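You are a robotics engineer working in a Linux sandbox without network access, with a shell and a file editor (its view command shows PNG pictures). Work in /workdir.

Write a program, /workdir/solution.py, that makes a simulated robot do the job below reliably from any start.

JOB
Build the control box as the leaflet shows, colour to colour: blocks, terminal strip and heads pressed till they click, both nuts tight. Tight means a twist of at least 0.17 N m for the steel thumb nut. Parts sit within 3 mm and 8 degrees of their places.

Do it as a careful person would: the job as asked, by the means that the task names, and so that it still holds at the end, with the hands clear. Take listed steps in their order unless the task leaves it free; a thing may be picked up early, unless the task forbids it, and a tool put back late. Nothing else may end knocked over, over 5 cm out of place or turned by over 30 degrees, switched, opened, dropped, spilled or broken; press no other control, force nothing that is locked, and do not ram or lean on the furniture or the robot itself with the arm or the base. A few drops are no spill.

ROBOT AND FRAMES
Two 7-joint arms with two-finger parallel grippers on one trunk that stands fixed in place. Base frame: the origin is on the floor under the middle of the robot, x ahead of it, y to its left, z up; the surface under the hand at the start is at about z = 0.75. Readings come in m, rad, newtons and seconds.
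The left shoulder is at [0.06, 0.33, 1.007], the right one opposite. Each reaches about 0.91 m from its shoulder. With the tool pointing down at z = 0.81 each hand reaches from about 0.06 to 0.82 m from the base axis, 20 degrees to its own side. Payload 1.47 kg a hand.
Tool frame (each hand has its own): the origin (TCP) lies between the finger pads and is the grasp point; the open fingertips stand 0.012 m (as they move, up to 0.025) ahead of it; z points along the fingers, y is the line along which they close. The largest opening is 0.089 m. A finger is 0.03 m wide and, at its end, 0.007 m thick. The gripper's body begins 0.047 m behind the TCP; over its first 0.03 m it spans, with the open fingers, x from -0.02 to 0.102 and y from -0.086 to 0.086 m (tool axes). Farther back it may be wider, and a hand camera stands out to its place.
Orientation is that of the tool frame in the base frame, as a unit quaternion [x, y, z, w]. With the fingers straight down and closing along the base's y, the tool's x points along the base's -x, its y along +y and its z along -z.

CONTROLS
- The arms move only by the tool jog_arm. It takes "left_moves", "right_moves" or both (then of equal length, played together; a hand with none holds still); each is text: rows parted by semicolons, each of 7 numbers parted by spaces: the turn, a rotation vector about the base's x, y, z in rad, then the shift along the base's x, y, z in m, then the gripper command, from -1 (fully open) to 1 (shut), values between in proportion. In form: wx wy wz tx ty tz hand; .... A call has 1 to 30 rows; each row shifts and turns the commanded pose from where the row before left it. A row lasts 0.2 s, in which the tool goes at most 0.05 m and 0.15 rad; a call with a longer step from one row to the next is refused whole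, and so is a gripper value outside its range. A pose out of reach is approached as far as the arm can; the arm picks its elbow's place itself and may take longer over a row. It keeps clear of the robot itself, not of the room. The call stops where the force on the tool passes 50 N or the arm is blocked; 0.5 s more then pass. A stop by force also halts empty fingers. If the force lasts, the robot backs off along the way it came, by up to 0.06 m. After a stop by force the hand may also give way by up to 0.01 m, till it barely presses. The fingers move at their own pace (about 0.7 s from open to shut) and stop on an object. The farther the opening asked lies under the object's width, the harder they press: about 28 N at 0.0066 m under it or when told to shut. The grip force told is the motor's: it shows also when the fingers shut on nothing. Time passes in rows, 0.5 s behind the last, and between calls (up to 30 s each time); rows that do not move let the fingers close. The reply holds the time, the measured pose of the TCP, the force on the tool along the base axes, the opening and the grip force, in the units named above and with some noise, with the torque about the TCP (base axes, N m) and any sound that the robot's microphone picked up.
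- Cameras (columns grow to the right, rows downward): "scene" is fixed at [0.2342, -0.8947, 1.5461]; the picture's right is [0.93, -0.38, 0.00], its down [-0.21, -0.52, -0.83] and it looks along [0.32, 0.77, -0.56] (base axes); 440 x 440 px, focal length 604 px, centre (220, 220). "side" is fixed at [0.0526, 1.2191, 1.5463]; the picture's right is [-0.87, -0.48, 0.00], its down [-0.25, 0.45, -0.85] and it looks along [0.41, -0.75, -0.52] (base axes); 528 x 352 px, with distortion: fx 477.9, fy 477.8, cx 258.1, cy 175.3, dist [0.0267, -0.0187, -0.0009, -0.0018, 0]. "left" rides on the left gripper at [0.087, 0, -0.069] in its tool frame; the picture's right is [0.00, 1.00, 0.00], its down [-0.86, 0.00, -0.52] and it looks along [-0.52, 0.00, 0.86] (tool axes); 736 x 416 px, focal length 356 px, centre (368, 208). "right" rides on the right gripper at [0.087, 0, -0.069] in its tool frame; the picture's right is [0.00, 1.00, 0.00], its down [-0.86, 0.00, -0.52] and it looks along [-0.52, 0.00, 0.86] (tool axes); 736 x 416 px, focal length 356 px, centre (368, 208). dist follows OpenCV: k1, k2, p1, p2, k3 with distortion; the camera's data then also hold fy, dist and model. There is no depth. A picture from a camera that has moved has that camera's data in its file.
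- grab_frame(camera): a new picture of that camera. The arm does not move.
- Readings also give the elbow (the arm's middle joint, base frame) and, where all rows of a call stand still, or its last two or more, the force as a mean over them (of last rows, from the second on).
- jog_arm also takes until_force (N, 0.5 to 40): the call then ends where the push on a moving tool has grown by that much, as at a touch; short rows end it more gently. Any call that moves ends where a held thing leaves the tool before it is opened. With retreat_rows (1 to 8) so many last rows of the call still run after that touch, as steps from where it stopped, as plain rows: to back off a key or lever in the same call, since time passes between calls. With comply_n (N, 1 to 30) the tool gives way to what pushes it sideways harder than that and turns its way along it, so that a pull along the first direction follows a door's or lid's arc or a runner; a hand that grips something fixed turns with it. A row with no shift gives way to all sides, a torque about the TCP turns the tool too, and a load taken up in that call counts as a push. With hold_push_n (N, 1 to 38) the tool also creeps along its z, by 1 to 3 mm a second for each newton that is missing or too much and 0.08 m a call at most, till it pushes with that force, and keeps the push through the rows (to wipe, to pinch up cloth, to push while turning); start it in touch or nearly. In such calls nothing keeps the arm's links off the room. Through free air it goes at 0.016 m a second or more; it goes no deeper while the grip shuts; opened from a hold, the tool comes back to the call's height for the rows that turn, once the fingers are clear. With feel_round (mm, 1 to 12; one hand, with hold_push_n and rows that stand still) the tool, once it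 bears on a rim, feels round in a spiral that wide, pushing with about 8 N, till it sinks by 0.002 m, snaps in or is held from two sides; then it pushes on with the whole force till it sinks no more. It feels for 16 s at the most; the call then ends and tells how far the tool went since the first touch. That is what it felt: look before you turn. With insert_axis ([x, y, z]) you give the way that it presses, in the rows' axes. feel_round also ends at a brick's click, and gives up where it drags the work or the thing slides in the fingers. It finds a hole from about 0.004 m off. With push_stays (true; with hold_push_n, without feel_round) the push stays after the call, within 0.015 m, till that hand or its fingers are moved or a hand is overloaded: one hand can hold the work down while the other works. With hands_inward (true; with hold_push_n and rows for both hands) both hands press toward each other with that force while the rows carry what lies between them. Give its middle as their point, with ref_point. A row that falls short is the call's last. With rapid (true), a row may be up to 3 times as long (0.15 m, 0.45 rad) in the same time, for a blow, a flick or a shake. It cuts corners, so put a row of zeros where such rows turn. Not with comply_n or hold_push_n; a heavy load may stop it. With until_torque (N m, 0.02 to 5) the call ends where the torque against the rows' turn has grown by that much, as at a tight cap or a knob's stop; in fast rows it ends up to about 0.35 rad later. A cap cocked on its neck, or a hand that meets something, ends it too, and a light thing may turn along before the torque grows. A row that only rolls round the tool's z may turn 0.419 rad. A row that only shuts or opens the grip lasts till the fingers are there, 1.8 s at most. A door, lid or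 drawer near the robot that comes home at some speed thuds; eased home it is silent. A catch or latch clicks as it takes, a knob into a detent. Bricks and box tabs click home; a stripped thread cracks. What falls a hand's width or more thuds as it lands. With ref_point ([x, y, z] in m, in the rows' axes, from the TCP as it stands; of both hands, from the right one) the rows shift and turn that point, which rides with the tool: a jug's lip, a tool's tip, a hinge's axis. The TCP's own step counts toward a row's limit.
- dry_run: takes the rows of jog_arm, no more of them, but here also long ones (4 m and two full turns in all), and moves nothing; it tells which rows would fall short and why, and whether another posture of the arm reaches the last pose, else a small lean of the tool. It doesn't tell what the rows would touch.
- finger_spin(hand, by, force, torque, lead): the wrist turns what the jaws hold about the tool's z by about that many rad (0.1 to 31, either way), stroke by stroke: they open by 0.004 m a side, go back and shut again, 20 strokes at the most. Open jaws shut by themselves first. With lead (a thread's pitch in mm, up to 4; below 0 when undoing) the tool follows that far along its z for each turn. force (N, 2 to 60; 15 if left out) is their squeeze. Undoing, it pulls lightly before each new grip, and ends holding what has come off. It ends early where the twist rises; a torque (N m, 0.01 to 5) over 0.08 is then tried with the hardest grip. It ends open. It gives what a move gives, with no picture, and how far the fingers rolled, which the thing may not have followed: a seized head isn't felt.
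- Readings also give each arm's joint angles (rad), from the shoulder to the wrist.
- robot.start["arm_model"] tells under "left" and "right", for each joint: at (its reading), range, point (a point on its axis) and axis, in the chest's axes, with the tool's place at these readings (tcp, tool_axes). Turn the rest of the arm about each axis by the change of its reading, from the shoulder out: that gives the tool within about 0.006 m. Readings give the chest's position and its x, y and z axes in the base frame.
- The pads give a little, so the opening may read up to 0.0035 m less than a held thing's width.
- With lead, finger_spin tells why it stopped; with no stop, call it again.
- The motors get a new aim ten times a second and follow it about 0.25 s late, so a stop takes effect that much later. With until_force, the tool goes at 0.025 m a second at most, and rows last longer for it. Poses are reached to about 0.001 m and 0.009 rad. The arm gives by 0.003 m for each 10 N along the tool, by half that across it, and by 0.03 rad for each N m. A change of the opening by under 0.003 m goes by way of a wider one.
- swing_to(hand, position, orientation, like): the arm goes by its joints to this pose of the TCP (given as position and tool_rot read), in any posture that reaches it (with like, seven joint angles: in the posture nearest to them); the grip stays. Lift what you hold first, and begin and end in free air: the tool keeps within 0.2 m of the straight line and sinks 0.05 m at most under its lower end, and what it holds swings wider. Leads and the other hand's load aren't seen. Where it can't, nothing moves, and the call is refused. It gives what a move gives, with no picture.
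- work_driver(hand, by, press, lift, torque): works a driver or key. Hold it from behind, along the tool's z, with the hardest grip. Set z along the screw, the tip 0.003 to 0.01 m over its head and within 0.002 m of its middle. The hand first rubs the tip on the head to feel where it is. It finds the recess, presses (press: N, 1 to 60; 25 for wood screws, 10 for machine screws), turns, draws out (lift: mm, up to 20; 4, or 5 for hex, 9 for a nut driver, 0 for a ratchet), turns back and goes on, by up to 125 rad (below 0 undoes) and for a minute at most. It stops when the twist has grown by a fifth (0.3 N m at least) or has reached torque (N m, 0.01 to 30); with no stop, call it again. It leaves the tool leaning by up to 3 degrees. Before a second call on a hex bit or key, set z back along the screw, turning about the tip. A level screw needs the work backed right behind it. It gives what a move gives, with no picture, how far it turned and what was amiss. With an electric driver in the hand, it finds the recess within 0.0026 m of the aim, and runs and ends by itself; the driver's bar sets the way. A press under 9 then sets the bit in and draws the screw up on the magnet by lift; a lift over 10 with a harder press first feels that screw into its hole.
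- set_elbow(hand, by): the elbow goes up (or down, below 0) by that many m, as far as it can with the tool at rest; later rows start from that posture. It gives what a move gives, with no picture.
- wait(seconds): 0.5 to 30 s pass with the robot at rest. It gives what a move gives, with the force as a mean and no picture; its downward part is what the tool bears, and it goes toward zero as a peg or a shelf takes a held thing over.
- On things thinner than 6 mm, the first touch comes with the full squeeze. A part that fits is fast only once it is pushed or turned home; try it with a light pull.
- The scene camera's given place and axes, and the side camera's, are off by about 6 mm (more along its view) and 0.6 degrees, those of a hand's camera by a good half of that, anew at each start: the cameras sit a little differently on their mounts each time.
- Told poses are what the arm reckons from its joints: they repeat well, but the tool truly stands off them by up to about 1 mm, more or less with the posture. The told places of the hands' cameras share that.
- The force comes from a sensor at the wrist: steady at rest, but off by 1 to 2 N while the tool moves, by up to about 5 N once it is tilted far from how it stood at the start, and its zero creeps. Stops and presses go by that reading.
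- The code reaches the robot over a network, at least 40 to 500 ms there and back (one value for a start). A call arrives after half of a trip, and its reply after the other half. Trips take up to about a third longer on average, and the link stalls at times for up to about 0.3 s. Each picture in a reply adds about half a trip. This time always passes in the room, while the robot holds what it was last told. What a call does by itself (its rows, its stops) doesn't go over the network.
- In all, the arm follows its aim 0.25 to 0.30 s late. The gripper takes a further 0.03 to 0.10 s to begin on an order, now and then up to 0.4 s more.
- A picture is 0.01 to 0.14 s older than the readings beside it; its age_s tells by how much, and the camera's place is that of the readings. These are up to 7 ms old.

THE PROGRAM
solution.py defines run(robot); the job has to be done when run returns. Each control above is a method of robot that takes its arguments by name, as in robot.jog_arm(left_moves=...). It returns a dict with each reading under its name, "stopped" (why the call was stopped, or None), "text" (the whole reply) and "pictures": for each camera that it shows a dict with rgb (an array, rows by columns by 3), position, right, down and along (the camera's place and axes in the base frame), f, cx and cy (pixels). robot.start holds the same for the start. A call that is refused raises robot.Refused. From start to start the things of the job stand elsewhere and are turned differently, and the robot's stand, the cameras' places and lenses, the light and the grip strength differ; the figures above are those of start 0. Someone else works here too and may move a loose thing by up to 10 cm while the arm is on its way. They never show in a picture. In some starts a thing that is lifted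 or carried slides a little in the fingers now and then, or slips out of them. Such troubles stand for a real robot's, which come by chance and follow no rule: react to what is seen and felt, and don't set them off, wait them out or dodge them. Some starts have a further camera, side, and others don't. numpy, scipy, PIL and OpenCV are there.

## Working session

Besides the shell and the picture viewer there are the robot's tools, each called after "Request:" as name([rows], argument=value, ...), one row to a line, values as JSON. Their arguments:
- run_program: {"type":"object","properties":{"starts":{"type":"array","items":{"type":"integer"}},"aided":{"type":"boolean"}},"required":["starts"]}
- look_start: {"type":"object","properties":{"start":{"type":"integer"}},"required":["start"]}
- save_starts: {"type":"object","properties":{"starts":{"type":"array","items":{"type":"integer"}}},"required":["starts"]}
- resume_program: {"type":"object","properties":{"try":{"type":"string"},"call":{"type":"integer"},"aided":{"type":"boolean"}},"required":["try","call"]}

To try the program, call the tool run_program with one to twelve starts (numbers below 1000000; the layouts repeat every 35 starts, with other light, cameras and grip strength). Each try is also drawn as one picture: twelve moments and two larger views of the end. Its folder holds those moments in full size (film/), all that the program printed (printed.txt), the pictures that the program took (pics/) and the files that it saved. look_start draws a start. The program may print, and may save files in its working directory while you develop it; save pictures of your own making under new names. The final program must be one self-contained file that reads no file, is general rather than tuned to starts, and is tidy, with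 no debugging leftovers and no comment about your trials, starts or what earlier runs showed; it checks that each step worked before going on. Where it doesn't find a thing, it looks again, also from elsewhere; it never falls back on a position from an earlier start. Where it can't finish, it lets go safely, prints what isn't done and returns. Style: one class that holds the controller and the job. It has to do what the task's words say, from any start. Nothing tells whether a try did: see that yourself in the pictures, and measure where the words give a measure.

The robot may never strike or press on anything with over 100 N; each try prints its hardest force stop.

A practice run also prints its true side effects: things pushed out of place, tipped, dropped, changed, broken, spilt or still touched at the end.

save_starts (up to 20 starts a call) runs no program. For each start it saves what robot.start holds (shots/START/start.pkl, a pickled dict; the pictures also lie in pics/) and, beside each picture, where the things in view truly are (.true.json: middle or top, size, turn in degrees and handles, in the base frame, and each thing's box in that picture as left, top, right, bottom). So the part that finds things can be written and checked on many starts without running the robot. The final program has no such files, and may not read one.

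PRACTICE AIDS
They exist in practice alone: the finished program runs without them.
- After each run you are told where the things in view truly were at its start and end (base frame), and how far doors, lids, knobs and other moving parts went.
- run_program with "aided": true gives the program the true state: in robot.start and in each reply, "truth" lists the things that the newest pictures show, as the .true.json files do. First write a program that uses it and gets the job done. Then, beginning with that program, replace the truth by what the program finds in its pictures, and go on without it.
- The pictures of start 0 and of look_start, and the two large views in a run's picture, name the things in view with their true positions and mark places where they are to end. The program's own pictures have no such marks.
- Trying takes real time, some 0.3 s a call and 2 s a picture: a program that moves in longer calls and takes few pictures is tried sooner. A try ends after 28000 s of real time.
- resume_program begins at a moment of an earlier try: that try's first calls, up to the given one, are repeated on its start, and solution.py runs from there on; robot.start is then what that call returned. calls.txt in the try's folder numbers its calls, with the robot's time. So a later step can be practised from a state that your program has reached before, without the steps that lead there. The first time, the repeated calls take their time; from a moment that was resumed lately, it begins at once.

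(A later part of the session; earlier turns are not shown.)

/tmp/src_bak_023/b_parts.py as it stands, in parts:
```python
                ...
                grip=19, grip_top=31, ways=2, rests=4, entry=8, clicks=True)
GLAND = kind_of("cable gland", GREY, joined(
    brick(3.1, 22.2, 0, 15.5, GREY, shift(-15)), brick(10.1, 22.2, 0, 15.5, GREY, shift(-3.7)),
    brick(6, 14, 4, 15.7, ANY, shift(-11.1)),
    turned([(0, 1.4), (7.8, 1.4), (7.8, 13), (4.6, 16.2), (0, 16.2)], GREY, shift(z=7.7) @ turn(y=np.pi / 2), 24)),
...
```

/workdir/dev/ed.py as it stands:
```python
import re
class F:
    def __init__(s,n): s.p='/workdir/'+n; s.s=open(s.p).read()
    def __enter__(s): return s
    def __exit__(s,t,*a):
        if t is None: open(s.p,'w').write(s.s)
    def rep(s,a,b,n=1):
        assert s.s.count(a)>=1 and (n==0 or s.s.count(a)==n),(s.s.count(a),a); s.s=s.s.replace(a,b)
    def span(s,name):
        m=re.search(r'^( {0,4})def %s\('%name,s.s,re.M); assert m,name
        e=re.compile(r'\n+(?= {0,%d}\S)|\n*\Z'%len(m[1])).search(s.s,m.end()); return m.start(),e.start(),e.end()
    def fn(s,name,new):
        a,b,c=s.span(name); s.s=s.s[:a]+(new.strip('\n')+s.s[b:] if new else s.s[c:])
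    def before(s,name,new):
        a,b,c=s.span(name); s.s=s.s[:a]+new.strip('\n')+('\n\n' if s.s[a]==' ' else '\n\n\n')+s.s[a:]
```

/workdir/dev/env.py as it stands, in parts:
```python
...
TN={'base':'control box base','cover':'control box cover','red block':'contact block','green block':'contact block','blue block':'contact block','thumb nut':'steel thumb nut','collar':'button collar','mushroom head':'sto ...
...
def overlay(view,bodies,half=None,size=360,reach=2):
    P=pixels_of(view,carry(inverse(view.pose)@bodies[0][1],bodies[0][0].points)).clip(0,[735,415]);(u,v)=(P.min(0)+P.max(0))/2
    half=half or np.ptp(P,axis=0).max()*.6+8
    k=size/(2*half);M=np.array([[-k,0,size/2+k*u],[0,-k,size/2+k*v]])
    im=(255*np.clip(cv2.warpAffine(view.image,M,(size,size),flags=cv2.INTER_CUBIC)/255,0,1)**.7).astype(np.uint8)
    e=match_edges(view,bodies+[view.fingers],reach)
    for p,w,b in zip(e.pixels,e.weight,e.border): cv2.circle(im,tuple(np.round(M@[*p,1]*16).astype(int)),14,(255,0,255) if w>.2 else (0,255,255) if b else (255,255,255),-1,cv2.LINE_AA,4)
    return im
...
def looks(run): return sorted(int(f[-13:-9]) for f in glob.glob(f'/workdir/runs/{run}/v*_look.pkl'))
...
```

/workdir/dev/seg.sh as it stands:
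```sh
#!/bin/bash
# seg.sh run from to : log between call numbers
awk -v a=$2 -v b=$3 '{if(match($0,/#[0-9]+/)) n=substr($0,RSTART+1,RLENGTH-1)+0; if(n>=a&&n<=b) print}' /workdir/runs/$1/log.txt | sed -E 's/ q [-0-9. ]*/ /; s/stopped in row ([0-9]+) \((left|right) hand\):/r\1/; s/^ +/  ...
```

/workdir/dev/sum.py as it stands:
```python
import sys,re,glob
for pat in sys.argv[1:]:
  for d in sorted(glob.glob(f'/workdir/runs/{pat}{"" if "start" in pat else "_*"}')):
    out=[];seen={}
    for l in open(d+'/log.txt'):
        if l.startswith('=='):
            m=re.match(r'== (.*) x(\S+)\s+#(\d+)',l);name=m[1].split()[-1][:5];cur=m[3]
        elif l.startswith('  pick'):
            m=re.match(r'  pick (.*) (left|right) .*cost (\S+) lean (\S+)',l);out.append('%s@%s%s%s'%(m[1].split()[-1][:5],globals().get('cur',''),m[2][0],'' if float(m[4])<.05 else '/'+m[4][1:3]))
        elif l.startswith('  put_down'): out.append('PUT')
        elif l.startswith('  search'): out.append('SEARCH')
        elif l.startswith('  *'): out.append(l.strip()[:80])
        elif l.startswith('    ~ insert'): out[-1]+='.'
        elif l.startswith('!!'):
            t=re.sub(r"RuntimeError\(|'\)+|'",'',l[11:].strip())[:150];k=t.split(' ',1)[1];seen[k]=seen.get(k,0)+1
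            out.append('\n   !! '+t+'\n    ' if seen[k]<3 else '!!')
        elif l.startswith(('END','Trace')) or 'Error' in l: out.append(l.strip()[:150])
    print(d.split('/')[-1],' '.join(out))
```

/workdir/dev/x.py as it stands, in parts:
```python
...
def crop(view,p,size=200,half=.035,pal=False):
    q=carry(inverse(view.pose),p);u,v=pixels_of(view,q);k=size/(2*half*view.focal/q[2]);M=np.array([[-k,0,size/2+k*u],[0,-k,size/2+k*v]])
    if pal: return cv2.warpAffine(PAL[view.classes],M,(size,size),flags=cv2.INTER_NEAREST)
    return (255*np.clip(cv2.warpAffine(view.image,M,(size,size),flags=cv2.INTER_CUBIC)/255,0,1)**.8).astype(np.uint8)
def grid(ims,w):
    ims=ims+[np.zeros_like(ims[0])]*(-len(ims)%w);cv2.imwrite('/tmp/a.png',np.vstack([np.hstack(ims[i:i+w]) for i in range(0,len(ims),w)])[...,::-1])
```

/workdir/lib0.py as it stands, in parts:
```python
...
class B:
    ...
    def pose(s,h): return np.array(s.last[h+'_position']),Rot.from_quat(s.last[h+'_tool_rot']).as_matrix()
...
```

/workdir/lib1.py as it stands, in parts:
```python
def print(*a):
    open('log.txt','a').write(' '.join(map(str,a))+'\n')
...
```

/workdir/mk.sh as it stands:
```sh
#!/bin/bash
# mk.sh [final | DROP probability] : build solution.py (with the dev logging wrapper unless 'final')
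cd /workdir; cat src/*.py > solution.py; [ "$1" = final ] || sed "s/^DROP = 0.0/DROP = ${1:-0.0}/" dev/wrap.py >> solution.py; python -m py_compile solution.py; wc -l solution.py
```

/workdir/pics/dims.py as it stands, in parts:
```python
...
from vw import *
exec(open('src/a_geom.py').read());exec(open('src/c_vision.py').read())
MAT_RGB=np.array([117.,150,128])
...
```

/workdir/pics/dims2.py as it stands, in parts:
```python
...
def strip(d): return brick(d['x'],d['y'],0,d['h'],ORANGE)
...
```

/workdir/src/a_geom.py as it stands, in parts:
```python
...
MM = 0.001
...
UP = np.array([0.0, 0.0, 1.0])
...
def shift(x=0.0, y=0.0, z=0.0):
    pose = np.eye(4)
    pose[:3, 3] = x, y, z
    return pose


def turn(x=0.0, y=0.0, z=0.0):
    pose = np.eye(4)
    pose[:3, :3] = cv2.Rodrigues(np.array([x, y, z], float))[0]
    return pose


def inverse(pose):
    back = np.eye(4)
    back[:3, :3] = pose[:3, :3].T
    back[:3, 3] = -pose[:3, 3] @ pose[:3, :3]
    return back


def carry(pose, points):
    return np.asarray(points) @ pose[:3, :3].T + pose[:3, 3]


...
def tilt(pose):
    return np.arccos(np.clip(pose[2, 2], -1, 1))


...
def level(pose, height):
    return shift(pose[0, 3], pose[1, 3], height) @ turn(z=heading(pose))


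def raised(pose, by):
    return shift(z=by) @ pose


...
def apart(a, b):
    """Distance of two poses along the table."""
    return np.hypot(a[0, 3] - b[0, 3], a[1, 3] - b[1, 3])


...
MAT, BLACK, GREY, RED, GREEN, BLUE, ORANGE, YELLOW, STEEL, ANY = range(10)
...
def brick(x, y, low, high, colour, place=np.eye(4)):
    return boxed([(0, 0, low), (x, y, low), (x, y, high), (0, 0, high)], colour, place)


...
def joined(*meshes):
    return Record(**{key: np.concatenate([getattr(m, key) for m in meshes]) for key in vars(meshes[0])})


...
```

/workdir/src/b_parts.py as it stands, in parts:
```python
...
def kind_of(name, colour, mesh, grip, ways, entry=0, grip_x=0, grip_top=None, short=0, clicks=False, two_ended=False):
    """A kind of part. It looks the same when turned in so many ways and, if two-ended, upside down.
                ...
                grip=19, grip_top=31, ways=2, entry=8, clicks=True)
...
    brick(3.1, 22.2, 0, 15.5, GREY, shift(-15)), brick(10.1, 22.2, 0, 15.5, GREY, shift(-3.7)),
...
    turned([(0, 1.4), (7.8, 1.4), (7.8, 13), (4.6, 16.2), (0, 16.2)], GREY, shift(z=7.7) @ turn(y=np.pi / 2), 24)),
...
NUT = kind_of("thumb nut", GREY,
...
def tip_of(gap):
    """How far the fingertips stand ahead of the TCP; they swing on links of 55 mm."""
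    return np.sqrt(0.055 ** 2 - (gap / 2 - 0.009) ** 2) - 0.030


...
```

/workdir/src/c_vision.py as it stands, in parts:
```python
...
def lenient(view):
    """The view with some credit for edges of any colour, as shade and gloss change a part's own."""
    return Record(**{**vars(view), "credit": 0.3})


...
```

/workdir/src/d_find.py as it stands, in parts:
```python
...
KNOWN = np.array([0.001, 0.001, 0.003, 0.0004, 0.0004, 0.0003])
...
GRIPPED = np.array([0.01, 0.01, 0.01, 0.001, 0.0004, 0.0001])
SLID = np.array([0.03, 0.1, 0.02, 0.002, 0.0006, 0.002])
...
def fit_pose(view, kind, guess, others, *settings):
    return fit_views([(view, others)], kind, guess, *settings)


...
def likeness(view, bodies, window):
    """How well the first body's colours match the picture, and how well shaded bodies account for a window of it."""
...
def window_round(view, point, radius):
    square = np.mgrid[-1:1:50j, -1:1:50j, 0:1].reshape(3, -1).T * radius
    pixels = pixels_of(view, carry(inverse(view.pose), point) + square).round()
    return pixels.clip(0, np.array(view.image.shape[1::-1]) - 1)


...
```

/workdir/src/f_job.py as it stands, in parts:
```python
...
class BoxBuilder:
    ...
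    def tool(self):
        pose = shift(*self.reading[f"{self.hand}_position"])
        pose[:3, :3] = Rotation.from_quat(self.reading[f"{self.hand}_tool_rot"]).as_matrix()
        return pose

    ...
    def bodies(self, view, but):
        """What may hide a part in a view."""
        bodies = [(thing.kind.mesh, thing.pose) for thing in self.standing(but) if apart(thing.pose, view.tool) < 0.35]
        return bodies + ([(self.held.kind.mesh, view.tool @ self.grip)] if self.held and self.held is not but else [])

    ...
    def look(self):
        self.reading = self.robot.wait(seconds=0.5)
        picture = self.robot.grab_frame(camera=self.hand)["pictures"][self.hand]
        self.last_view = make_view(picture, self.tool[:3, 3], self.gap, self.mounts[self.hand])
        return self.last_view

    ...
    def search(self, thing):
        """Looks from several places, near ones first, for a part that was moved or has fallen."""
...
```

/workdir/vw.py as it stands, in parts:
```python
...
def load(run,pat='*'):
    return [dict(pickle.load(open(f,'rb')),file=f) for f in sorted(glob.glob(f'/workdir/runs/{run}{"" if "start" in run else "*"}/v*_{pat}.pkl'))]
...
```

```bash
cd /workdir && cat > /tmp/e.py <<'E'
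exec(open('/workdir/dev/ed.py').read())
with F('src/a_geom.py') as f:
    if 'def seamless' not in f.s:
        f.s+='''

def seamless(mesh, low, high):
    """The mesh without its edges between two corners (mm), where its pieces meet flush."""
    keep = ~((mesh.points / MM > low) & (mesh.points / MM < high)).all(1)
    return Record(**{**vars(mesh), **{key: getattr(mesh, key)[keep] for key in ("points", "tangents", "sides")}})
'''
with F('src/b_parts.py') as f:
    if 'seamless' not in f.s:
        f.rep('GLAND = kind_of("cable gland", GREY, joined(','GLAND = kind_of("cable gland", GREY, seamless(joined(')
        f.rep('brick(6, 14, 4, 15.7, ANY, shift(-11.1)),','brick(4.7, 14, 1.3, 15.5, GREY, shift(-11.1)),')
        f.rep('''turn(y=np.pi / 2), 24)),
    grip=3,''','''turn(y=np.pi / 2), 24)),
    (-14, -6.9, 15), (-8, 6.9, 16)), grip=3,''')
E
python /tmp/e.py && grep -n -A5 "^GLAND" src/b_parts.py && ./mk.sh
```

```text
54:GLAND = kind_of("cable gland", GREY, seamless(joined(
55-    brick(3.1, 22.2, 0, 15.5, GREY, shift(-15)), brick(10.1, 22.2, 0, 15.5, GREY, shift(-3.7)),
56-    brick(4.7, 14, 1.3, 15.5, GREY, shift(-11.1)),
57-    turned([(0, 1.4), (7.8, 1.4), (7.8, 13), (4.6, 16.2), (0, 16.2)], GREY, shift(z=7.7) @ turn(y=np.pi / 2), 24)),
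58-    (-14, -6.9, 15), (-8, 6.9, 16)), grip=3, grip_x=7.5, ways=1, entry=17)
59-NUT = kind_of("thumb nut", GREY,
1827 solution.py
```

Request:
run_program(starts=[4,8,9,11,12,14,15,16], aided=true)

```text
start 4: the program ran to its end; ended at 1163 s after 488 calls; force stops 0; side effects: none; picture: runs/023_start4/film.png
truly, at the start (base frame, m): control box base middle [0.6, 0.141, 0.781], turned -162.0 degrees; cable gland middle [0.605, 0.351, 0.758], turned -111.0 degrees; control box cover middle [0.761, 0.372, 0.775], turned 94.0 degrees; button collar middle [0.684, 0.019, 0.755], turned 18.0 degrees; plunger middle [0.69, -0.034, 0.77], turned -101.0 degrees; button collar middle [0.665, -0.276, 0.755], turned -37.0 degrees; plunger middle [0.478, 0.027, 0.77], turned 9.0 degrees; button collar middle [0.525, -0.188, 0.755], turned -94.0 degrees; pilot lamp middle [0.77, -0.06, 0.77], turned -92.0 degrees; contact block middle [0.541, 0.244, 0.768], turned -152.0 degrees; contact block middle [0.479, 0.517, 0.768], turned 11.0 degrees; contact block middle [0.515, 0.405, 0.768], turned 52.0 degrees; terminal strip middle [0.673, 0.277, 0.766], turned 62.0 degrees; steel thumb nut middle [0.458, -0.102, 0.757], turned 43.0 degrees; steel thumb nut middle [0.738, -0.131, 0.757], turned -99.0 degrees; stop mushroom middle [0.623, -0.124, 0.767], turned -94.0 degrees
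truly, at the end (base frame, m): control box base middle [0.602, 0.144, 0.781], turned -162.0 degrees; cable gland middle [0.478, 0.105, 0.765], turned -162.0 degrees; control box cover middle [0.601, 0.144, 0.799], turned -162.0 degrees; button collar middle [0.602, 0.144, 0.809], turned 51.0 degrees; plunger middle [0.601, 0.145, 0.814], turned -96.0 degrees; button collar middle [0.552, 0.129, 0.809], turned 12.0 degrees; plunger middle [0.65, 0.16, 0.814], turned 21.0 degrees; button collar middle [0.651, 0.16, 0.809], turned -60.0 degrees; pilot lamp middle [0.552, 0.128, 0.814], turned -58.0 degrees; contact block middle [0.651, 0.16, 0.776], turned -162.0 degrees; contact block middle [0.602, 0.144, 0.776], turned -163.0 degrees; contact block middle [0.552, 0.128, 0.776], turned 18.0 degrees; terminal strip middle [0.577, 0.136, 0.774], turned 18.0 degrees; steel thumb nut middle [0.694, 0.173, 0.811], turned 58.0 degrees; steel thumb nut middle [0.509, 0.114, 0.811], turned -165.0 degrees; stop mushroom middle [0.651, 0.16, 0.832], turned -61.0 degrees
The control box is built.

start 8: the program ran to its end; ended at 1313 s after 501 calls; force stops 0; side effects: none; picture: runs/023_start8/film.png
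truly, at the start (base frame, m): control box base middle [0.544, -0.104, 0.781], turned 73.0 degrees; cable gland middle [0.385, 0.267, 0.758], turned 39.0 degrees; control box cover middle [0.68, 0.171, 0.775], turned -86.0 degrees; button collar middle [0.586, 0.086, 0.755], turned 118.0 degrees; plunger middle [0.411, -0.128, 0.77], turned 88.0 degrees; button collar middle [0.437, -0.329, 0.755], turned -128.0 degrees; plunger middle [0.639, -0.211, 0.77], turned 26.0 degrees; button collar middle [0.691, -0.19, 0.755], turned 153.0 degrees; pilot lamp middle [0.491, -0.39, 0.77], turned -153.0 degrees; contact block middle [0.404, 0.158, 0.768], turned 158.0 degrees; contact block middle [0.557, 0.181, 0.768], turned 167.0 degrees; contact block middle [0.331, 0.234, 0.768], turned -156.0 degrees; terminal strip middle [0.487, 0.118, 0.766], turned 54.0 degrees; steel thumb nut middle [0.723, -0.041, 0.757], turned 91.0 degrees; steel thumb nut middle [0.541, -0.522, 0.757], turned -96.0 degrees; stop mushroom middle [0.596, -0.455, 0.767], turned 145.0 degrees
truly, at the end (base frame, m): control box base middle [0.545, -0.104, 0.781], turned 73.0 degrees; cable gland middle [0.582, 0.02, 0.765], turned 73.0 degrees; control box cover middle [0.545, -0.104, 0.799], turned 73.0 degrees; button collar middle [0.546, -0.103, 0.809], turned 116.0 degrees; plunger middle [0.545, -0.104, 0.814], turned 85.0 degrees; button collar middle [0.531, -0.153, 0.809], turned -85.0 degrees; plunger middle [0.531, -0.154, 0.814], turned 39.0 degrees; button collar middle [0.561, -0.054, 0.809], turned 121.0 degrees; contact block middle [0.53, -0.154, 0.776], turned -107.0 degrees; contact block middle [0.545, -0.104, 0.776], turned -106.0 degrees; contact block middle [0.56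, -0.054, 0.776], turned 73.0 degrees; terminal strip middle [0.552, -0.079, 0.774], turned 73.0 degrees; steel thumb nut middle [0.573, -0.011, 0.811], turned -52.0 degrees; steel thumb nut middle [0.517, -0.197, 0.811], turned -59.0 degrees; stop mushroom middle [0.53, -0.153, 0.832], turned -173.0 degrees; start button head middle [0.545, -0.104, 0.828], turned -63.0 degrees
The control box is built.

start 9: the program ran to its end; ended at 1195 s after 491 calls; force stops 0; side effects: none; picture: runs/023_start9/film.png
truly, at the start (base frame, m): control box base middle [0.665, -0.028, 0.781], turned -92.0 degrees; cable gland middle [0.748, 0.177, 0.758], turned 28.0 degrees; control box cover middle [0.653, 0.376, 0.775], turned 153.0 degrees; button collar middle [0.518, -0.364, 0.755], turned -138.0 degrees; plunger middle [0.421, -0.01, 0.77], turned -5.0 degrees; button collar middle [0.449, -0.22, 0.755], turned -58.0 degrees; plunger middle [0.556, -0.23, 0.77], turned -45.0 degrees; button collar middle [0.774, -0.078, 0.755], turned 161.0 degrees; pilot lamp middle [0.641, -0.42, 0.77], turned 119.0 degrees; contact block middle [0.52, 0.17, 0.768], turned -168.0 degrees; contact block middle [0.561, 0.084, 0.768], turned 37.0 degrees; contact block middle [0.622, 0.188, 0.768], turned -62.0 degrees; terminal strip middle [0.697, 0.14, 0.766], turned -21.0 degrees; steel thumb nut middle [0.719, -0.359, 0.757], turned 77.0 degrees; steel thumb nut middle [0.53, -0.183, 0.757], turned 118.0 degrees; stop mushroom middle [0.557, -0.034, 0.767], turned 146.0 degrees
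truly, at the end (base frame, m): control box base middle [0.664, -0.028, 0.781], turned -92.0 degrees; cable gland middle [0.659, -0.157, 0.765], turned -92.0 degrees; control box cover middle [0.665, -0.029, 0.799], turned -93.0 degrees; button collar middle [0.665, -0.029, 0.809], turned -81.0 degrees; plunger middle [0.667, 0.023, 0.814], turned 4.0 degrees; button collar middle [0.667, 0.024, 0.809], turned -60.0 degrees; plunger middle [0.665, -0.029, 0.814], turned -30.0 degrees; button collar middle [0.663, -0.08, 0.809], turned -142.0 degrees; pilot lamp middle [0.662, -0.081, 0.814], turned 161.0 degrees; contact block middle [0.666, 0.024, 0.776], turned 87.0 degrees; terminal strip middle [0.663, -0.054, 0.774], turned -93.0 degrees; steel thumb nut middle [0.66, -0.125, 0.811], turned 115.0 degrees; steel thumb nut middle [0.668, 0.069, 0.811], turned 84.0 degrees; stop mushroom middle [0.667, 0.023, 0.832], turned -171.0 degrees; start button head middle [0.665, -0.029, 0.828], turned 20.0 degrees; lamp lens middle [0.662, -0.081, 0.832], turned -80.0 degrees
The control box is built.

start 11: the program ran to its end; ended at 1060 s after 476 calls; force stops 0; side effects: none; picture: runs/023_start11/film.png
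truly, at the start (base frame, m): control box base middle [0.705, -0.091, 0.781], turned 116.0 degrees; cable gland middle [0.607, 0.323, 0.758], turned 179.0 degrees; control box cover middle [0.743, 0.236, 0.775], turned 90.0 degrees; button collar middle [0.578, -0.176, 0.755], turned -164.0 degrees; plunger middle [0.511, -0.027, 0.77], turned 29.0 degrees; button collar middle [0.814, -0.421, 0.755], turned -115.0 degrees; plunger middle [0.534, -0.07, 0.77], turned 135.0 degrees; button collar middle [0.759, -0.283, 0.755], turned 122.0 degrees; pilot lamp middle [0.739, -0.41, 0.77], turned 169.0 degrees; contact block middle [0.562, 0.114, 0.768], turned 51.0 degrees; contact block middle [0.598, 0.384, 0.768], turned 159.0 degrees; contact block middle [0.464, 0.062, 0.768], turned 98.0 degrees; terminal strip middle [0.616, 0.163, 0.766], turned 154.0 degrees; steel thumb nut middle [0.414, -0.125, 0.757], turned -4.0 degrees; steel thumb nut middle [0.502, -0.164, 0.757], turned 90.0 degrees; stop mushroom middle [0.611, -0.3, 0.767], turned -149.0 degrees
truly, at the end (base frame, m): control box base middle [0.706, -0.097, 0.781], turned 117.0 degrees; cable gland middle [0.649, 0.019, 0.765], turned 117.0 degrees; control box cover middle [0.706, -0.096, 0.799], turned 117.0 degrees; button collar middle [0.729, -0.142, 0.809], turned 147.0 degrees; plunger middle [0.705, -0.096, 0.814], turned 26.0 degrees; button collar middle [0.683, -0.05, 0.809], turned -164.0 degrees; plunger middle [0.729, -0.143, 0.814], turned 114.0 degrees; button collar middle [0.706, -0.096, 0.809], turned 148.0 degrees; pilot lamp middle [0.682, -0.05, 0.814], turned -163.0 degrees; contact block middle [0.729, -0.144, 0.776], turned -64.0 degrees; contact block middle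 [0.706, -0.097, 0.776], turned 117.0 degrees; contact block middle [0.683, -0.051, 0.776], turned -64.0 degrees; terminal strip middle [0.695, -0.074, 0.774], turned 117.0 degrees; steel thumb nut middle [0.663, -0.01, 0.811], turned 28.0 degrees; steel thumb nut middle [0.75, -0.184, 0.811], turned 21.0 degrees; stop mushroom middle [0.729, -0.143, 0.832], turned -138.0 degrees
The control box is built.

start 12: the program ran to its end; ended at 1041 s after 459 calls; force stops 0; side effects: none; picture: runs/023_start12/film.png
truly, at the start (base frame, m): control box base middle [0.592, -0.016, 0.781], turned -91.0 degrees; cable gland middle [0.61, 0.158, 0.758], turned 10.0 degrees; control box cover middle [0.538, 0.336, 0.775], turned -7.0 degrees; button collar middle [0.674, -0.147, 0.755], turned 88.0 degrees; plunger middle [0.439, -0.026, 0.77], turned -115.0 degrees; button collar middle [0.758, 0.003, 0.755], turned 67.0 degrees; plunger middle [0.494, -0.174, 0.77], turned -113.0 degrees; button collar middle [0.676, -0.312, 0.755], turned 17.0 degrees; pilot lamp middle [0.507, 0.132, 0.77], turned -115.0 degrees; contact block middle [0.476, 0.257, 0.768], turned -165.0 degrees; contact block middle [0.769, -0.082, 0.768], turned -86.0 degrees; contact block middle [0.51, 0.067, 0.768], turned -170.0 degrees; terminal strip middle [0.526, 0.2, 0.766], turned 40.0 degrees; steel thumb nut middle [0.683, -0.028, 0.757], turned -129.0 degrees; steel thumb nut middle [0.451, -0.147, 0.757], turned -12.0 degrees; stop mushroom middle [0.591, -0.192, 0.767], turned 106.0 degrees
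truly, at the end (base frame, m): control box base middle [0.592, -0.016, 0.781], turned -91.0 degrees; cable gland middle [0.589, -0.145, 0.765], turned -91.0 degrees; control box cover middle [0.593, -0.016, 0.799], turned -91.0 degrees; button collar middle [0.594, 0.036, 0.809], turned 132.0 degrees; plunger middle [0.593, -0.016, 0.814], turned -133.0 degrees; button collar middle [0.592, -0.068, 0.809], turned 125.0 degrees; plunger middle [0.594, 0.036, 0.814], turned -96.0 degrees; button collar middle [0.593, -0.016, 0.809], turned 75.0 degrees; pilot lamp middle [0.592, -0.068, 0.814], turned -128.0 degrees; contact block middle [0.593, 0.036, 0.776], turned 89.0 degrees; contact block middle [0.592, -0.016, 0.776], turned -91.0 degrees; terminal strip middle [0.591, -0.042, 0.774], turned -92.0 degrees; steel thumb nut middle [0.59, -0.113, 0.811], turned -123.0 degrees; steel thumb nut middle [0.595, 0.081, 0.811], turned -45.0 degrees; stop mushroom middle [0.594, 0.036, 0.832], turned 74.0 degrees; start button head middle [0.593, -0.016, 0.828], turned 120.0 degrees
The control box is built.

start 14: the program ran to its end; ended at 1048 s after 462 calls; force stops 0; side effects: none; picture: runs/023_start14/film.png
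truly, at the start (base frame, m): control box base middle [0.565, 0.15, 0.781], turned -90.0 degrees; cable gland middle [0.475, 0.214, 0.758], turned -115.0 degrees; control box cover middle [0.521, 0.469, 0.775], turned 11.0 degrees; button collar middle [0.677, 0.077, 0.755], turned 40.0 degrees; plunger middle [0.532, 0.329, 0.77], turned -129.0 degrees; button collar middle [0.449, 0.086, 0.755], turned -179.0 degrees; plunger middle [0.42, -0.108, 0.77], turned 106.0 degrees; button collar middle [0.749, 0.034, 0.755], turned -111.0 degrees; pilot lamp middle [0.683, -0.065, 0.77], turned -157.0 degrees; contact block middle [0.592, 0.348, 0.768], turned -10.0 degrees; contact block middle [0.657, 0.161, 0.768], turned -145.0 degrees; contact block middle [0.394, 0.314, 0.768], turned -165.0 degrees; terminal strip middle [0.664, 0.283, 0.766], turned -154.0 degrees; steel thumb nut middle [0.492, 0.276, 0.757], turned -133.0 degrees; steel thumb nut middle [0.772, -0.302, 0.757], turned 145.0 degrees; stop mushroom middle [0.405, 0.155, 0.767], turned 142.0 degrees
truly, at the end (base frame, m): control box base middle [0.563, 0.149, 0.781], turned -91.0 degrees; cable gland middle [0.562, 0.02, 0.765], turned -91.0 degrees; control box cover middle [0.564, 0.149, 0.799], turned -91.0 degrees; button collar middle [0.565, 0.2, 0.809], turned -6.0 degrees; plunger middle [0.565, 0.2, 0.814], turned -142.0 degrees; button collar middle [0.564, 0.148, 0.809], turned 180.0 degrees; plunger middle [0.565, 0.149, 0.814], turned 133.0 degrees; button collar middle [0.564, 0.096, 0.809], turned 174.0 degrees; pilot lamp middle [0.563, 0.097, 0.814], turned -143.0 degrees; contact block middle [0.563, 0.149, 0.776], turned -90.0 degrees; contact block middle [0.563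, 0.097, 0.776], turned 89.0 degrees; terminal strip middle [0.563, 0.123, 0.774], turned 90.0 degrees; steel thumb nut middle [0.564, 0.246, 0.811], turned 147.0 degrees; steel thumb nut middle [0.562, 0.052, 0.811], turned -129.0 degrees; stop mushroom middle [0.565, 0.201, 0.832], turned 157.0 degrees; start button head middle [0.564, 0.149, 0.828], turned 146.0 degrees
The control box is built.

start 15: the program ran to its end; ended at 1155 s after 512 calls; force stops 0; side effects: none; picture: runs/023_start15/film.png
truly, at the start (base frame, m): control box base middle [0.622, -0.083, 0.781], turned -1.0 degrees; cable gland middle [0.746, 0.115, 0.758], turned 124.0 degrees; control box cover middle [0.667, 0.188, 0.775], turned 90.0 degrees; button collar middle [0.776, -0.217, 0.755], turned 115.0 degrees; plunger middle [0.492, -0.016, 0.77], turned -22.0 degrees; button collar middle [0.686, -0.328, 0.755], turned -102.0 degrees; plunger middle [0.64, 0.014, 0.77], turned -59.0 degrees; button collar middle [0.489, -0.345, 0.755], turned -80.0 degrees; pilot lamp middle [0.61, -0.285, 0.77], turned -142.0 degrees; contact block middle [0.419, -0.037, 0.768], turned 34.0 degrees; contact block middle [0.474, 0.21, 0.768], turned -126.0 degrees; contact block middle [0.794, -0.116, 0.768], turned -96.0 degrees; terminal strip middle [0.479, 0.104, 0.766], turned 70.0 degrees; steel thumb nut middle [0.457, -0.148, 0.757], turned -147.0 degrees; steel thumb nut middle [0.55, -0.291, 0.757], turned 53.0 degrees; stop mushroom middle [0.482, 0.045, 0.767], turned 112.0 degrees
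truly, at the end (base frame, m): control box base middle [0.554, -0.062, 0.781], turned 79.0 degrees; cable gland middle [0.579, 0.065, 0.765], turned 79.0 degrees; control box cover middle [0.554, -0.061, 0.799], turned 79.0 degrees; button collar middle [0.564, -0.009, 0.809], turned 16.0 degrees; plunger middle [0.554, -0.061, 0.814], turned 2.0 degrees; button collar middle [0.545, -0.111, 0.809], turned -53.0 degrees; plunger middle [0.544, -0.112, 0.814], turned -59.0 degrees; button collar middle [0.554, -0.06, 0.809], turned -29.0 degrees; pilot lamp middle [0.564, -0.01, 0.814], turned -106.0 degrees; contact block middle [0.545, -0.113, 0.776], turned 79.0 degrees; contact block middle [0.554, -0.062, 0.776], turned -100.0 degrees; contact block middle [0.564, -0.011, 0.776], turned -101.0 degrees; terminal strip middle [0.559, -0.036, 0.774], turned 79.0 degrees; steel thumb nut middle [0.536, -0.157, 0.811], turned 150.0 degrees; steel thumb nut middle [0.572, 0.034, 0.811], turned -117.0 degrees; stop mushroom middle [0.544, -0.112, 0.832], turned 116.0 degrees
The control box is built.

start 16: the program ran to its end; ended at 1216 s after 485 calls; force stops 0; side effects: none; picture: runs/023_start16/film.png
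truly, at the start (base frame, m): control box base middle [0.443, -0.087, 0.781], turned 50.0 degrees; cable gland middle [0.4, 0.149, 0.758], turned 10.0 degrees; control box cover middle [0.594, 0.342, 0.775], turned -147.0 degrees; button collar middle [0.612, -0.184, 0.755], turned 0.0 degrees; plunger middle [0.612, -0.121, 0.77], turned 121.0 degrees; button collar middle [0.597, -0.028, 0.755], turned 118.0 degrees; plunger middle [0.737, -0.297, 0.77], turned -21.0 degrees; button collar middle [0.425, -0.275, 0.755], turned -87.0 degrees; pilot lamp middle [0.664, -0.076, 0.77], turned 7.0 degrees; contact block middle [0.507, 0.173, 0.768], turned -173.0 degrees; contact block middle [0.322, 0.133, 0.768], turned -11.0 degrees; contact block middle [0.448, 0.32, 0.768], turned -173.0 degrees; terminal strip middle [0.483, 0.064, 0.766], turned -116.0 degrees; steel thumb nut middle [0.649, 0.038, 0.757], turned -165.0 degrees; steel thumb nut middle [0.625, -0.282, 0.757], turned -165.0 degrees; stop mushroom middle [0.53, -0.31, 0.767], turned 60.0 degrees
truly, at the end (base frame, m): control box base middle [0.441, -0.084, 0.781], turned 49.0 degrees; cable gland middle [0.527, 0.012, 0.765], turned 49.0 degrees; control box cover middle [0.441, -0.084, 0.799], turned 49.0 degrees; button collar middle [0.476, -0.044, 0.809], turned -11.0 degrees; plunger middle [0.407, -0.122, 0.814], turned 136.0 degrees; button collar middle [0.408, -0.122, 0.809], turned 122.0 degrees; plunger middle [0.442, -0.084, 0.814], turned 149.0 degrees; button collar middle [0.442, -0.083, 0.809], turned -69.0 degrees; pilot lamp middle [0.476, -0.044, 0.814], turned -18.0 degrees; contact block middle [0.407, -0.123, 0.776], turned -131.0 degrees; contact block middle [0.441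, -0.084, 0.776], turned -131.0 degrees; contact block middle [0.476, -0.045, 0.776], turned 49.0 degrees; terminal strip middle [0.458, -0.065, 0.774], turned -131.0 degrees; steel thumb nut middle [0.377, -0.157, 0.811], turned 132.0 degrees; steel thumb nut middle [0.505, -0.011, 0.811], turned -152.0 degrees; stop mushroom middle [0.407, -0.123, 0.832], turned 94.0 degrees
The control box is built.
```

```bash
cd /workdir; python dev/sum.py 023 | cut -c1-1100
```

```text
023_start11 block@56r. block@77l/.2. block@101r block@107r. gland@129l. strip@153l/.2 strip@157l/.2. cover@180l/.2 
   !! #187 in insert there is no way to let go of the cover as it is held
     PUT cover@194r. nut@218r. * #238 moved nut [0.748, -0.179, 0.814] y106 t0 nut@245r. * #266 moved base [0.706, -0.097, 0.781] y116 t0 * #266 moved gland [0.649, 0.019, 0.765] y116 t5 * #266 moved nut [0.663, -0.01, 0.812] y138 t0 * #266 moved nut [0.749, -0.183, 0.811] y21 t0 * #266 moved strip [0.695, -0.073, 0.774] y117 t0 * #266 moved block [0.729, -0.143, 0.776] y-64 t0 * #266 moved block [0.706, -0.097, 0.776] y116 t0 * #266 moved block [0.683, -0.05, 0.776] y-64 t0 * #266 moved cover [0.706, -0.096, 0.799] y116 t0 colla@272r. colla@294r. colla@316r/.2. plung@338r. * #357 moved plunger [0.728, -0.143, 0.814] y114 t0 plung@360r. * #379 moved plunger [0.705, -0.096, 0.814] y26 t0 lamp@382r. * #401 moved lamp [0.682, -0.05, 0.814] y-163 t0 head@404r. head@427r * grip  head [-1.3 -0.1  1.2] t3. lens@451r. END t 1060.1 cpu 48.90785131
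023_start12 block@56l. block@82r/.2. block@106r. gland@128l. strip@151l strip@155l. cover@177l. nut@198l. * #218 moved nut [0.594, 0.081, 0.812] y81 t0 nut@224r. * #247 moved nut [0.59, -0.113, 0.812] y-9 t0 colla@253r. colla@275r. colla@299r/.2. plung@321r. * #340 moved plunger [0.594, 0.036, 0.814] y-96 t0 plung@343r. * #361 moved plunger [0.593, -0.016, 0.814] y-133 t0 lamp@364r. * #385 moved lamp [0.592, -0.068, 0.814] y-128 t0 head@388r. head@411r/.2. lens@433r/.2 * grip  lens [-1.1 -0.2  1.7] t0. END t 1040.7 cpu 50.576528993
023_start14 block@56l. block@79l. block@101l. gland@123r. strip@150l. cover@174l. nut@195l. * #215 moved nut [0.563, 0.246, 0.812] y-98 t0 nut@221r. * #243 moved nut [0.563, 0.052, 0.814] y-41 t0 colla@250l. colla@273l. colla@295l/.2. plung@316l. * #337 moved plunger [0.565, 0.2, 0.814] y-142 t0 plung@340l. lamp@362r. * #383 moved lamp [0.563, 0.097, 0.814] y-143 t0 head@386l. * #410 moved mushroom [0.564, 0.201, 0.832] y157 t0 head@413l * grip  head [-0.9 -0.1  1.5] t3. lens@437l. END t 1048.4 cpu 46.878592429
023_start15 base@437r PUT block@70r. block@91l. block@115r/.2. gland@139l. strip@165r. cover@191l. nut@215l nut@219l. * #240 moved nut [0.536, -0.158, 0.812] y-88 t0 nut@246r * #256 moved nut [0.552, -0.285, 0.757] y27 t0 
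   !! #256 in insert the thumb nut slipped out of the fingers
     SEARCH * exam mb nut 0.78 t0 ERR [ 0.4 -0.4 -0. ] tilt 0 nut@256r. * #292 moved nut [0.573, 0.033, 0.816] y104 t0 * #295 moved nut [0.572, 0.033, 0.811] y-113 t0 colla@300r. colla@324r. colla@348r/.2 * grip ollar [1.1 0.  0.1] t1 ERR [ 1.5  0.5 -0. ] tilt 1. plung@372r. * #392 moved plunger [0.544, -0.112, 0.814] y-59 t0 plung@395r * grip unger [-1.7  0.3  2.9] t1 ERR [-2.2  0.6  2.9] tilt 1. * #413 moved plunger [0.554, -0.061, 0.814] y2 t0 lamp@416r. * #437 moved lamp [0.563, -0.01, 0.814] y-106 t0 head@440r * grip  head [ 0.9 -0.1  1.2] t0 ERR [-0.4  0.4  0.6] tilt 0. head@463r * grip  head [-1.4  0.   2. ] t0. lens@486r * grip  lens [-1.7  0.1  2.4] t1. END t 1155.1 cpu 69.613022974
023_start16 block@56r. block@78r. block@102l * #112 moved block [0.464, 0.098, 0.768] y103 t0 
   !! #112 in insert the blue block slipped out of the fingers
     SEARCH * exam  block 0.80 t0 ERR [-0.1  0.5 -0.9] tilt 0 block@112r. gland@153r. strip@176r. cover@200l. nut@223l. * #243 moved nut [0.379, -0.158, 0.814] y-140 t0 * #244 moved block [0.407, -0.123, 0.776] y-131 t0 * #245 moved cover [0.441, -0.084, 0.799] y48 t0 nut@250r. * #273 moved nut [0.505, -0.012, 0.812] y-34 t0 colla@279r. colla@301r. colla@323r. plung@345r. plung@369r. * #388 moved plunger [0.442, -0.084, 0.814] y149 t0 lamp@391r. * #410 moved lamp [0.476, -0.044, 0.814] y-18 t0 head@413r. head@438r. lens@460r * grip  lens [-0.5  0.1  1.7] t1. END t 1216.1 cpu 56.631000414
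023_start4 block@56l. block@82l. block@104l. gland@128l. strip@150l. cover@174l. nut@198l. * #218 moved nut [0.695, 0.172, 0.812] y178 t0 nut@224r. * #245 moved cover [0.601, 0.145, 0.799] y-162 t0 * #246 moved block [0.552, 0.129, 0.776] y18 t0 * #246 moved gland [0.478, 0.106, 0.765] y-163 t5 * #246 moved nut [0.509, 0.115, 0.814] y8 t0 colla@253l. colla@277l. colla@299r * #303 moved collar [0.59, -0.292, 0.755] y-35 t0 colla@305r. plung@327l. * #348 moved plunger [0.65, 0.16, 0.814] y21 t0 plung@351l/.2 * grip unger [ 2.7 -0.7 -5.6] t16 ERR [-3.8 -1.7 -6.1] tilt 2. 
   !! #365 in insert there is no way to let go of the plunger as it is held
     PUT * #372 moved plunger [0.569, 0.228, 0.77] y-84 t0 plung@372l. * #390 moved plunger [0.6, 0.145, 0.814] y-96 t0 lamp@393r/.2. * #413 moved lamp [0.551, 0.129, 0.814] y-58 t0 head@416l/.2. head@442l * grip  head [ 1.7 -0.   0.1] t0. lens@464l. END t 1162.6 cpu 56.311200102
023_start8 block@56r. block@78l * #85 moved block [0.484, 0.187, 0.768] y169 t0 
   !! #88 in pick the fingers did not get hold of the green block
     SEARCH * exam  block 0.84 t0 ERR [ 0.2 -0.1 -0.7] tilt 0 block@88l. block@127l. gland@149r. strip@173r. cover@194l. nut@221r. * #244 moved nut [0.515, -0.197, 0.812] y66 t0 nut@250r/.2 PUT nut@264r. * #285 moved nut [0.573, -0.011, 0.812] y66 t0 colla@291r. colla@315r. colla@337r. plung@359r. plung@380r. lamp@404r * grip  lamp [-1.2  0.   0.6] t2 ERR [-0.1  0.2  0.8] tilt 0. * #422 moved lamp [0.56, -0.054, 0.814] y-108 t0 head@425r. head@450r. lens@475r * grip  lens [-0.2  0.1  1.5] t0. END t 1312.4 cpu 57.714537812
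023_start9 block@56l. block@79l. block@101l/.2. gland@123l PUT * grip gland [ 3.1  0.  -2.1] t2 ERR [ 2.7 -0.3 -2.6] tilt 0 gland@137r * grip gland [ 1. -0.  0.] t0 ERR [ 0.7 -0.2 -0.5] tilt 0. strip@164l. cover@189l. nut@211l. * #232 moved nut [0.669, 0.07, 0.812] y-159 t0 nut@238r. * #261 moved nut [0.66, -0.125, 0.812] y-129 t0 colla@267l. colla@292r. colla@317r/.2. plung@338l. plung@364r. lamp@390r. * #411 moved lamp [0.662, -0.081, 0.814] y161 t0 head@414l. head@438r. lens@465r/.2 * grip  lens [-0.8  0.   1.5] t1. END t 1194.9 cpu 47.812005126
```

```bash
cd /workdir && export OMP_NUM_THREADS=1 OPENBLAS_NUM_THREADS=1 && python - <<'E'
exec(open('/workdir/dev/ed.py').read())
with F('dev/sum.py') as f:
    f.rep("        elif l.startswith('  *'): out.append(l.strip()[:80])\n","""        elif ' moved ' in l and re.search(r'(0\\.81\\d|0\\.799|0\\.776|0\\.774|0\\.765|0\\.832|0\\.828|0\\.809)\\] y\\S+ t[0-5]$',l.strip()): pass
        elif l.startswith('  * grip') and max(abs(float(x)) for x in re.findall(r'-?\\d+\\.\\d*',l))<2.6: pass
        elif l.startswith('  *'): out.append(re.sub(' +',' ',l.strip())[:80])
""")
E
dev/seg.sh 023_start4 351 372 150 | grep -E "look|~ fit|grip" | cut -c1-150 | head -12; cat > /tmp/t.py <<'E'
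exec(open('/workdir/dev/x.py').read())
ims=[]
for n in (358,363):
    b,view,v=look('023_start4',n);p=view.tool@b.grip;print(v['n'])
    ims+=[crop(view,carry(p,UP*.02),300,.03),overlay(lenient(view),[(b.held.kind.mesh,p)]+b.bodies(view,b.held),size=300)]
grid(ims,4)
E
python /tmp/t.py
```

```text
 #351 look 
 #355 look 
 #361 look held ERR [-1. -0.8 0.2] tilt 2
 ~ fit plunger sup 0.63 n 32 (0.6024 0.1457 0.8472 y152.5 t0.5) d [ 0.6 -2.9 -0. 0.1 0.4 0. ] ERR [-0.8 -1.2 0.2] tilt 2
 * grip unger [ 2.7 -0.7 -5.6] t16 ERR [-3.8 -1.7 -6.1] tilt 2
 #365 look held ERR [-5.4 -2.1 -4.4] tilt 16
 ~ fit plunger sup 0.78 n 51 (0.6028 0.1445 0.8367 y153.2 t0.2) d [ 2.2 1.9 -0. 0. -0. 0. ] ERR [-5.5 -2.2 -4.3] tilt 16
 #368 look held ERR [-5.7 -2.5 -4.3] tilt 16
 ~ fit plunger sup 0.71 n 64 (0.5701 0.2304 0.8477 y167.6 t0.5) d [ 0.8 0.5 0. 0. -0. 0. ] ERR [-5.8 -2.5 -4.3] tilt 16
361
365
```

View /tmp/a.png

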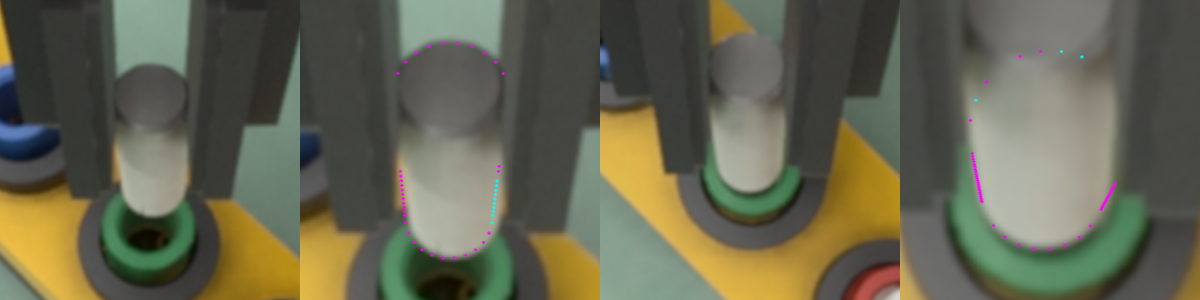

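```bash
cd /workdir && export OMP_NUM_THREADS=1 OPENBLAS_NUM_THREADS=1 && cat > dev/g.py <<'E'
exec(open('/workdir/dev/x.py').read())
# in-hand measurement: every hypothesis with its terms -> /tmp/g{part}.pkl
part=int(sys.argv[1]);out=[]
runs=[r.split('/')[-1] for p in sys.argv[2:] for r in sorted(glob.glob(f'/workdir/runs/{p}_*'))]
for run in runs[part::2]:
    for n in looks(run):
        if n<56: continue
        raw=pickle.load(open(f'/workdir/runs/{run}/v{n:04d}_look.pkl','rb'))
        if raw['state']['held'] is None or not raw['truth']: continue
        for t in raw['state']['things']: t.setdefault('lost',False)
        b,view,v=look(run,n);kind=b.held.kind
        for t in b.things: t.lost=getattr(t,'lost',False)
        expected=view.tool@b.grip;mid=lambda p:carry(p,UP*kind.high[2]/2)
        T=[t for t in v['truth'] if t['name']==TN.get(kind.name,kind.name) and np.linalg.norm(t['centre']-mid(expected))<.015]
        if not T or kind.high[0]>.1: continue
        others=b.bodies(view,b.held);pads=view.tool@shift(z=tip_of(b.gap)-7*MM);H=[]
        win=window_round(view,mid(expected),np.linalg.norm(kind.high*[1,1,.5]))
        for sunk,swung,spread in [(0,0,GRIPPED)]+[(s,w,SLID) for s in (0,3,7,-3) for w in (0,.15,-.15,.3,-.3)]:
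            f=fit_pose(lenient(view),kind,raised(pads@turn(y=swung)@inverse(pads)@expected,-sunk*MM),others,spread,(10,5,3,2),level(pads,0)[:3,:3])
            if any(abs(f.pose-h[0])[:3,3].max()<2e-4 and abs(f.pose-h[0]).max()<.01 for h in H[1:]): continue
            strict=fit_pose(view,kind,f.pose,others,KNOWN,(2,))
            H.append((f.pose,[f.support,strict.support,f.seen,f.surplus,*likeness(view,[(kind.mesh,f.pose),view.fingers]+others,win),apart(f.pose,expected)/MM,(f.pose-expected)[2,3]/MM,np.degrees(np.arccos(min(1,f.pose[:3,2]@expected[:3,2])))],
                      [*((mid(f.pose)-T[0]['centre'])@level(pads,0)[:3,:3]/MM),np.degrees(tilt(f.pose))-T[0]['tilt']]))
        out.append((run,n,kind.name,np.array([h[1] for h in H]),np.array([h[2] for h in H])))
pickle.dump(out,open(f'/tmp/g{part}.pkl','wb'));print(len(out))
E
time (python dev/g.py 0 018 019 021 022 023 & python dev/g.py 1 018 019 021 022 023; wait)
```

```text
242
247
real	2m32.158s
user	4m49.925s
sys	0m3.361s
```

```bash
cd /workdir && cat > dev/g2.py <<'E'
import pickle,numpy as np
np.set_printoptions(precision=2,suppress=True,linewidth=200)
D=[d for i in (0,1) for d in pickle.load(open(f'/tmp/g{i}.pkl','rb'))]
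def bad(E): return np.maximum(np.maximum(abs(E[...,0]),abs(E[...,2])*.7),abs(E[...,3])/3)
def cur(T):
    moved=T[0,6]>1.2
    if moved or T[0,0]<.72:
        j=1+np.argmax(T[1:,0]-.01*abs(T[1:,7]))
        if T[j,0]>T[0,0]+(-.02 if moved else .12): return j
    return 0
def ev(rule,show=False):
    B=np.array([bad(E[rule(T)]) for *_,T,E in D]);M=np.array([bad(E).min() for *_,T,E in D]);ok=M<2
    if show:
        for (run,n,name,T,E),b,m in zip(D,B,M):
            if b>2.2 and m<2: i=rule(T);j=bad(E).argmin();print(run[:3],run[9:],n,name[-6:],i,E[i].round(1),T[i,[0,1,4,5]],'| best',j,E[j].round(1),T[j,[0,1,4,5]],T[j,6:].round(0))
    return (B[ok]>2.2).sum(),(B[ok]>3.5).sum(),B[ok].mean().round(3),(~ok).sum()
if __name__=='__main__':
    print(ev(lambda T:0));print(ev(cur,True))
E
python dev/g2.py | sed -E 's/ +/ /g'
```

```text
(np.int64(8), np.int64(5), np.float64(0.695), np.int64(25))
018 5 100 block 4 [ 2. 0.9 -1.4 13.2] [ 0.88 0.87 0.81 -0.27] | best 0 [-0.1 1. 0.9 -1.8] [ 0.63 0.43 0.79 -0.24] [ 0. -0. 0.]
022 42 644 mb nut 0 [ -3.2 -0.5 2.3 -35.8] [0.61 0.62 0.73 0.31] | best 10 [-0.8 -0.5 0.3 -3. ] [0.7 0.72 0.76 0.35] [ 7. -1. 33.]
023 15 405 lunger 16 [-2.2 0.6 2.9 0. ] [ 0.84 0.84 0.63 -0. ] | best 3 [0.1 0.6 0.3 0.2] [ 0.76 0.75 0.63 -0. ] [0. 0. 1.]
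023 4 361 lunger 15 [-3.8 -1.7 -6.1 13.8] [ 0.75 0.74 0.91 -0.26] | best 0 [-0.8 -1.2 0.2 -1.5] [ 0.63 0.63 0.66 -0.22] [0. 0. 0.]
023 4 365 lunger 0 [ -5.5 -2.2 -4.3 -15.8] [0.78 0.76 0.94 0.02] | best 20 [ 0.8 -1.8 -2.8 3. ] [ 0.19 0.2 0.93 -0.05] [13. 3. 19.]
023 9 133 gland 9 [ 2.7 -0.3 -2.6 1.8] [ 0.81 0.8 0.48 -0.15] | best 0 [ 0.4 -0.3 -0.5 0.1] [ 0.63 0.64 0.48 -0.22] [ 1. -0. 0.]
021 0 147 gland 5 [ 2.2 -0.3 0. 2.6] [ 0.78 0.73 0.58 -0.18] | best 2 [ 0.7 -0.3 1.6 0.2] [ 0.77 0.71 0.58 -0.2 ] [0. 1. 0.]
021 13 68 block 0 [-0.7 -0.2 3.2 -0.2] [0.73 0.68 0.81 0.03] | best 4 [ 0.2 -0.2 0.4 -0. ] [0.83 0.83 0.85 0.14] [ 0. -3. 1.]
022 45 565 mb nut 3 [-4.5 -0.2 1.6 1.7] [ 0.75 0.78 0.59 -0.59] | best 0 [-1.5 -0.3 0.7 0. ] [ 0.67 0.66 0.58 -0.58] [ 1. -0. 0.]
022 45 1514 lunger 1 [ 3.1 0.3 -0.3 4.9] [ 0.77 0.43 0.44 -0.23] | best 0 [1.1 0.2 0.1 0.1] [ 0.62 0.43 0.45 -0.19] [0. 0. 0.]
(np.int64(10), np.int64(5), np.float64(0.679), np.int64(25))
```

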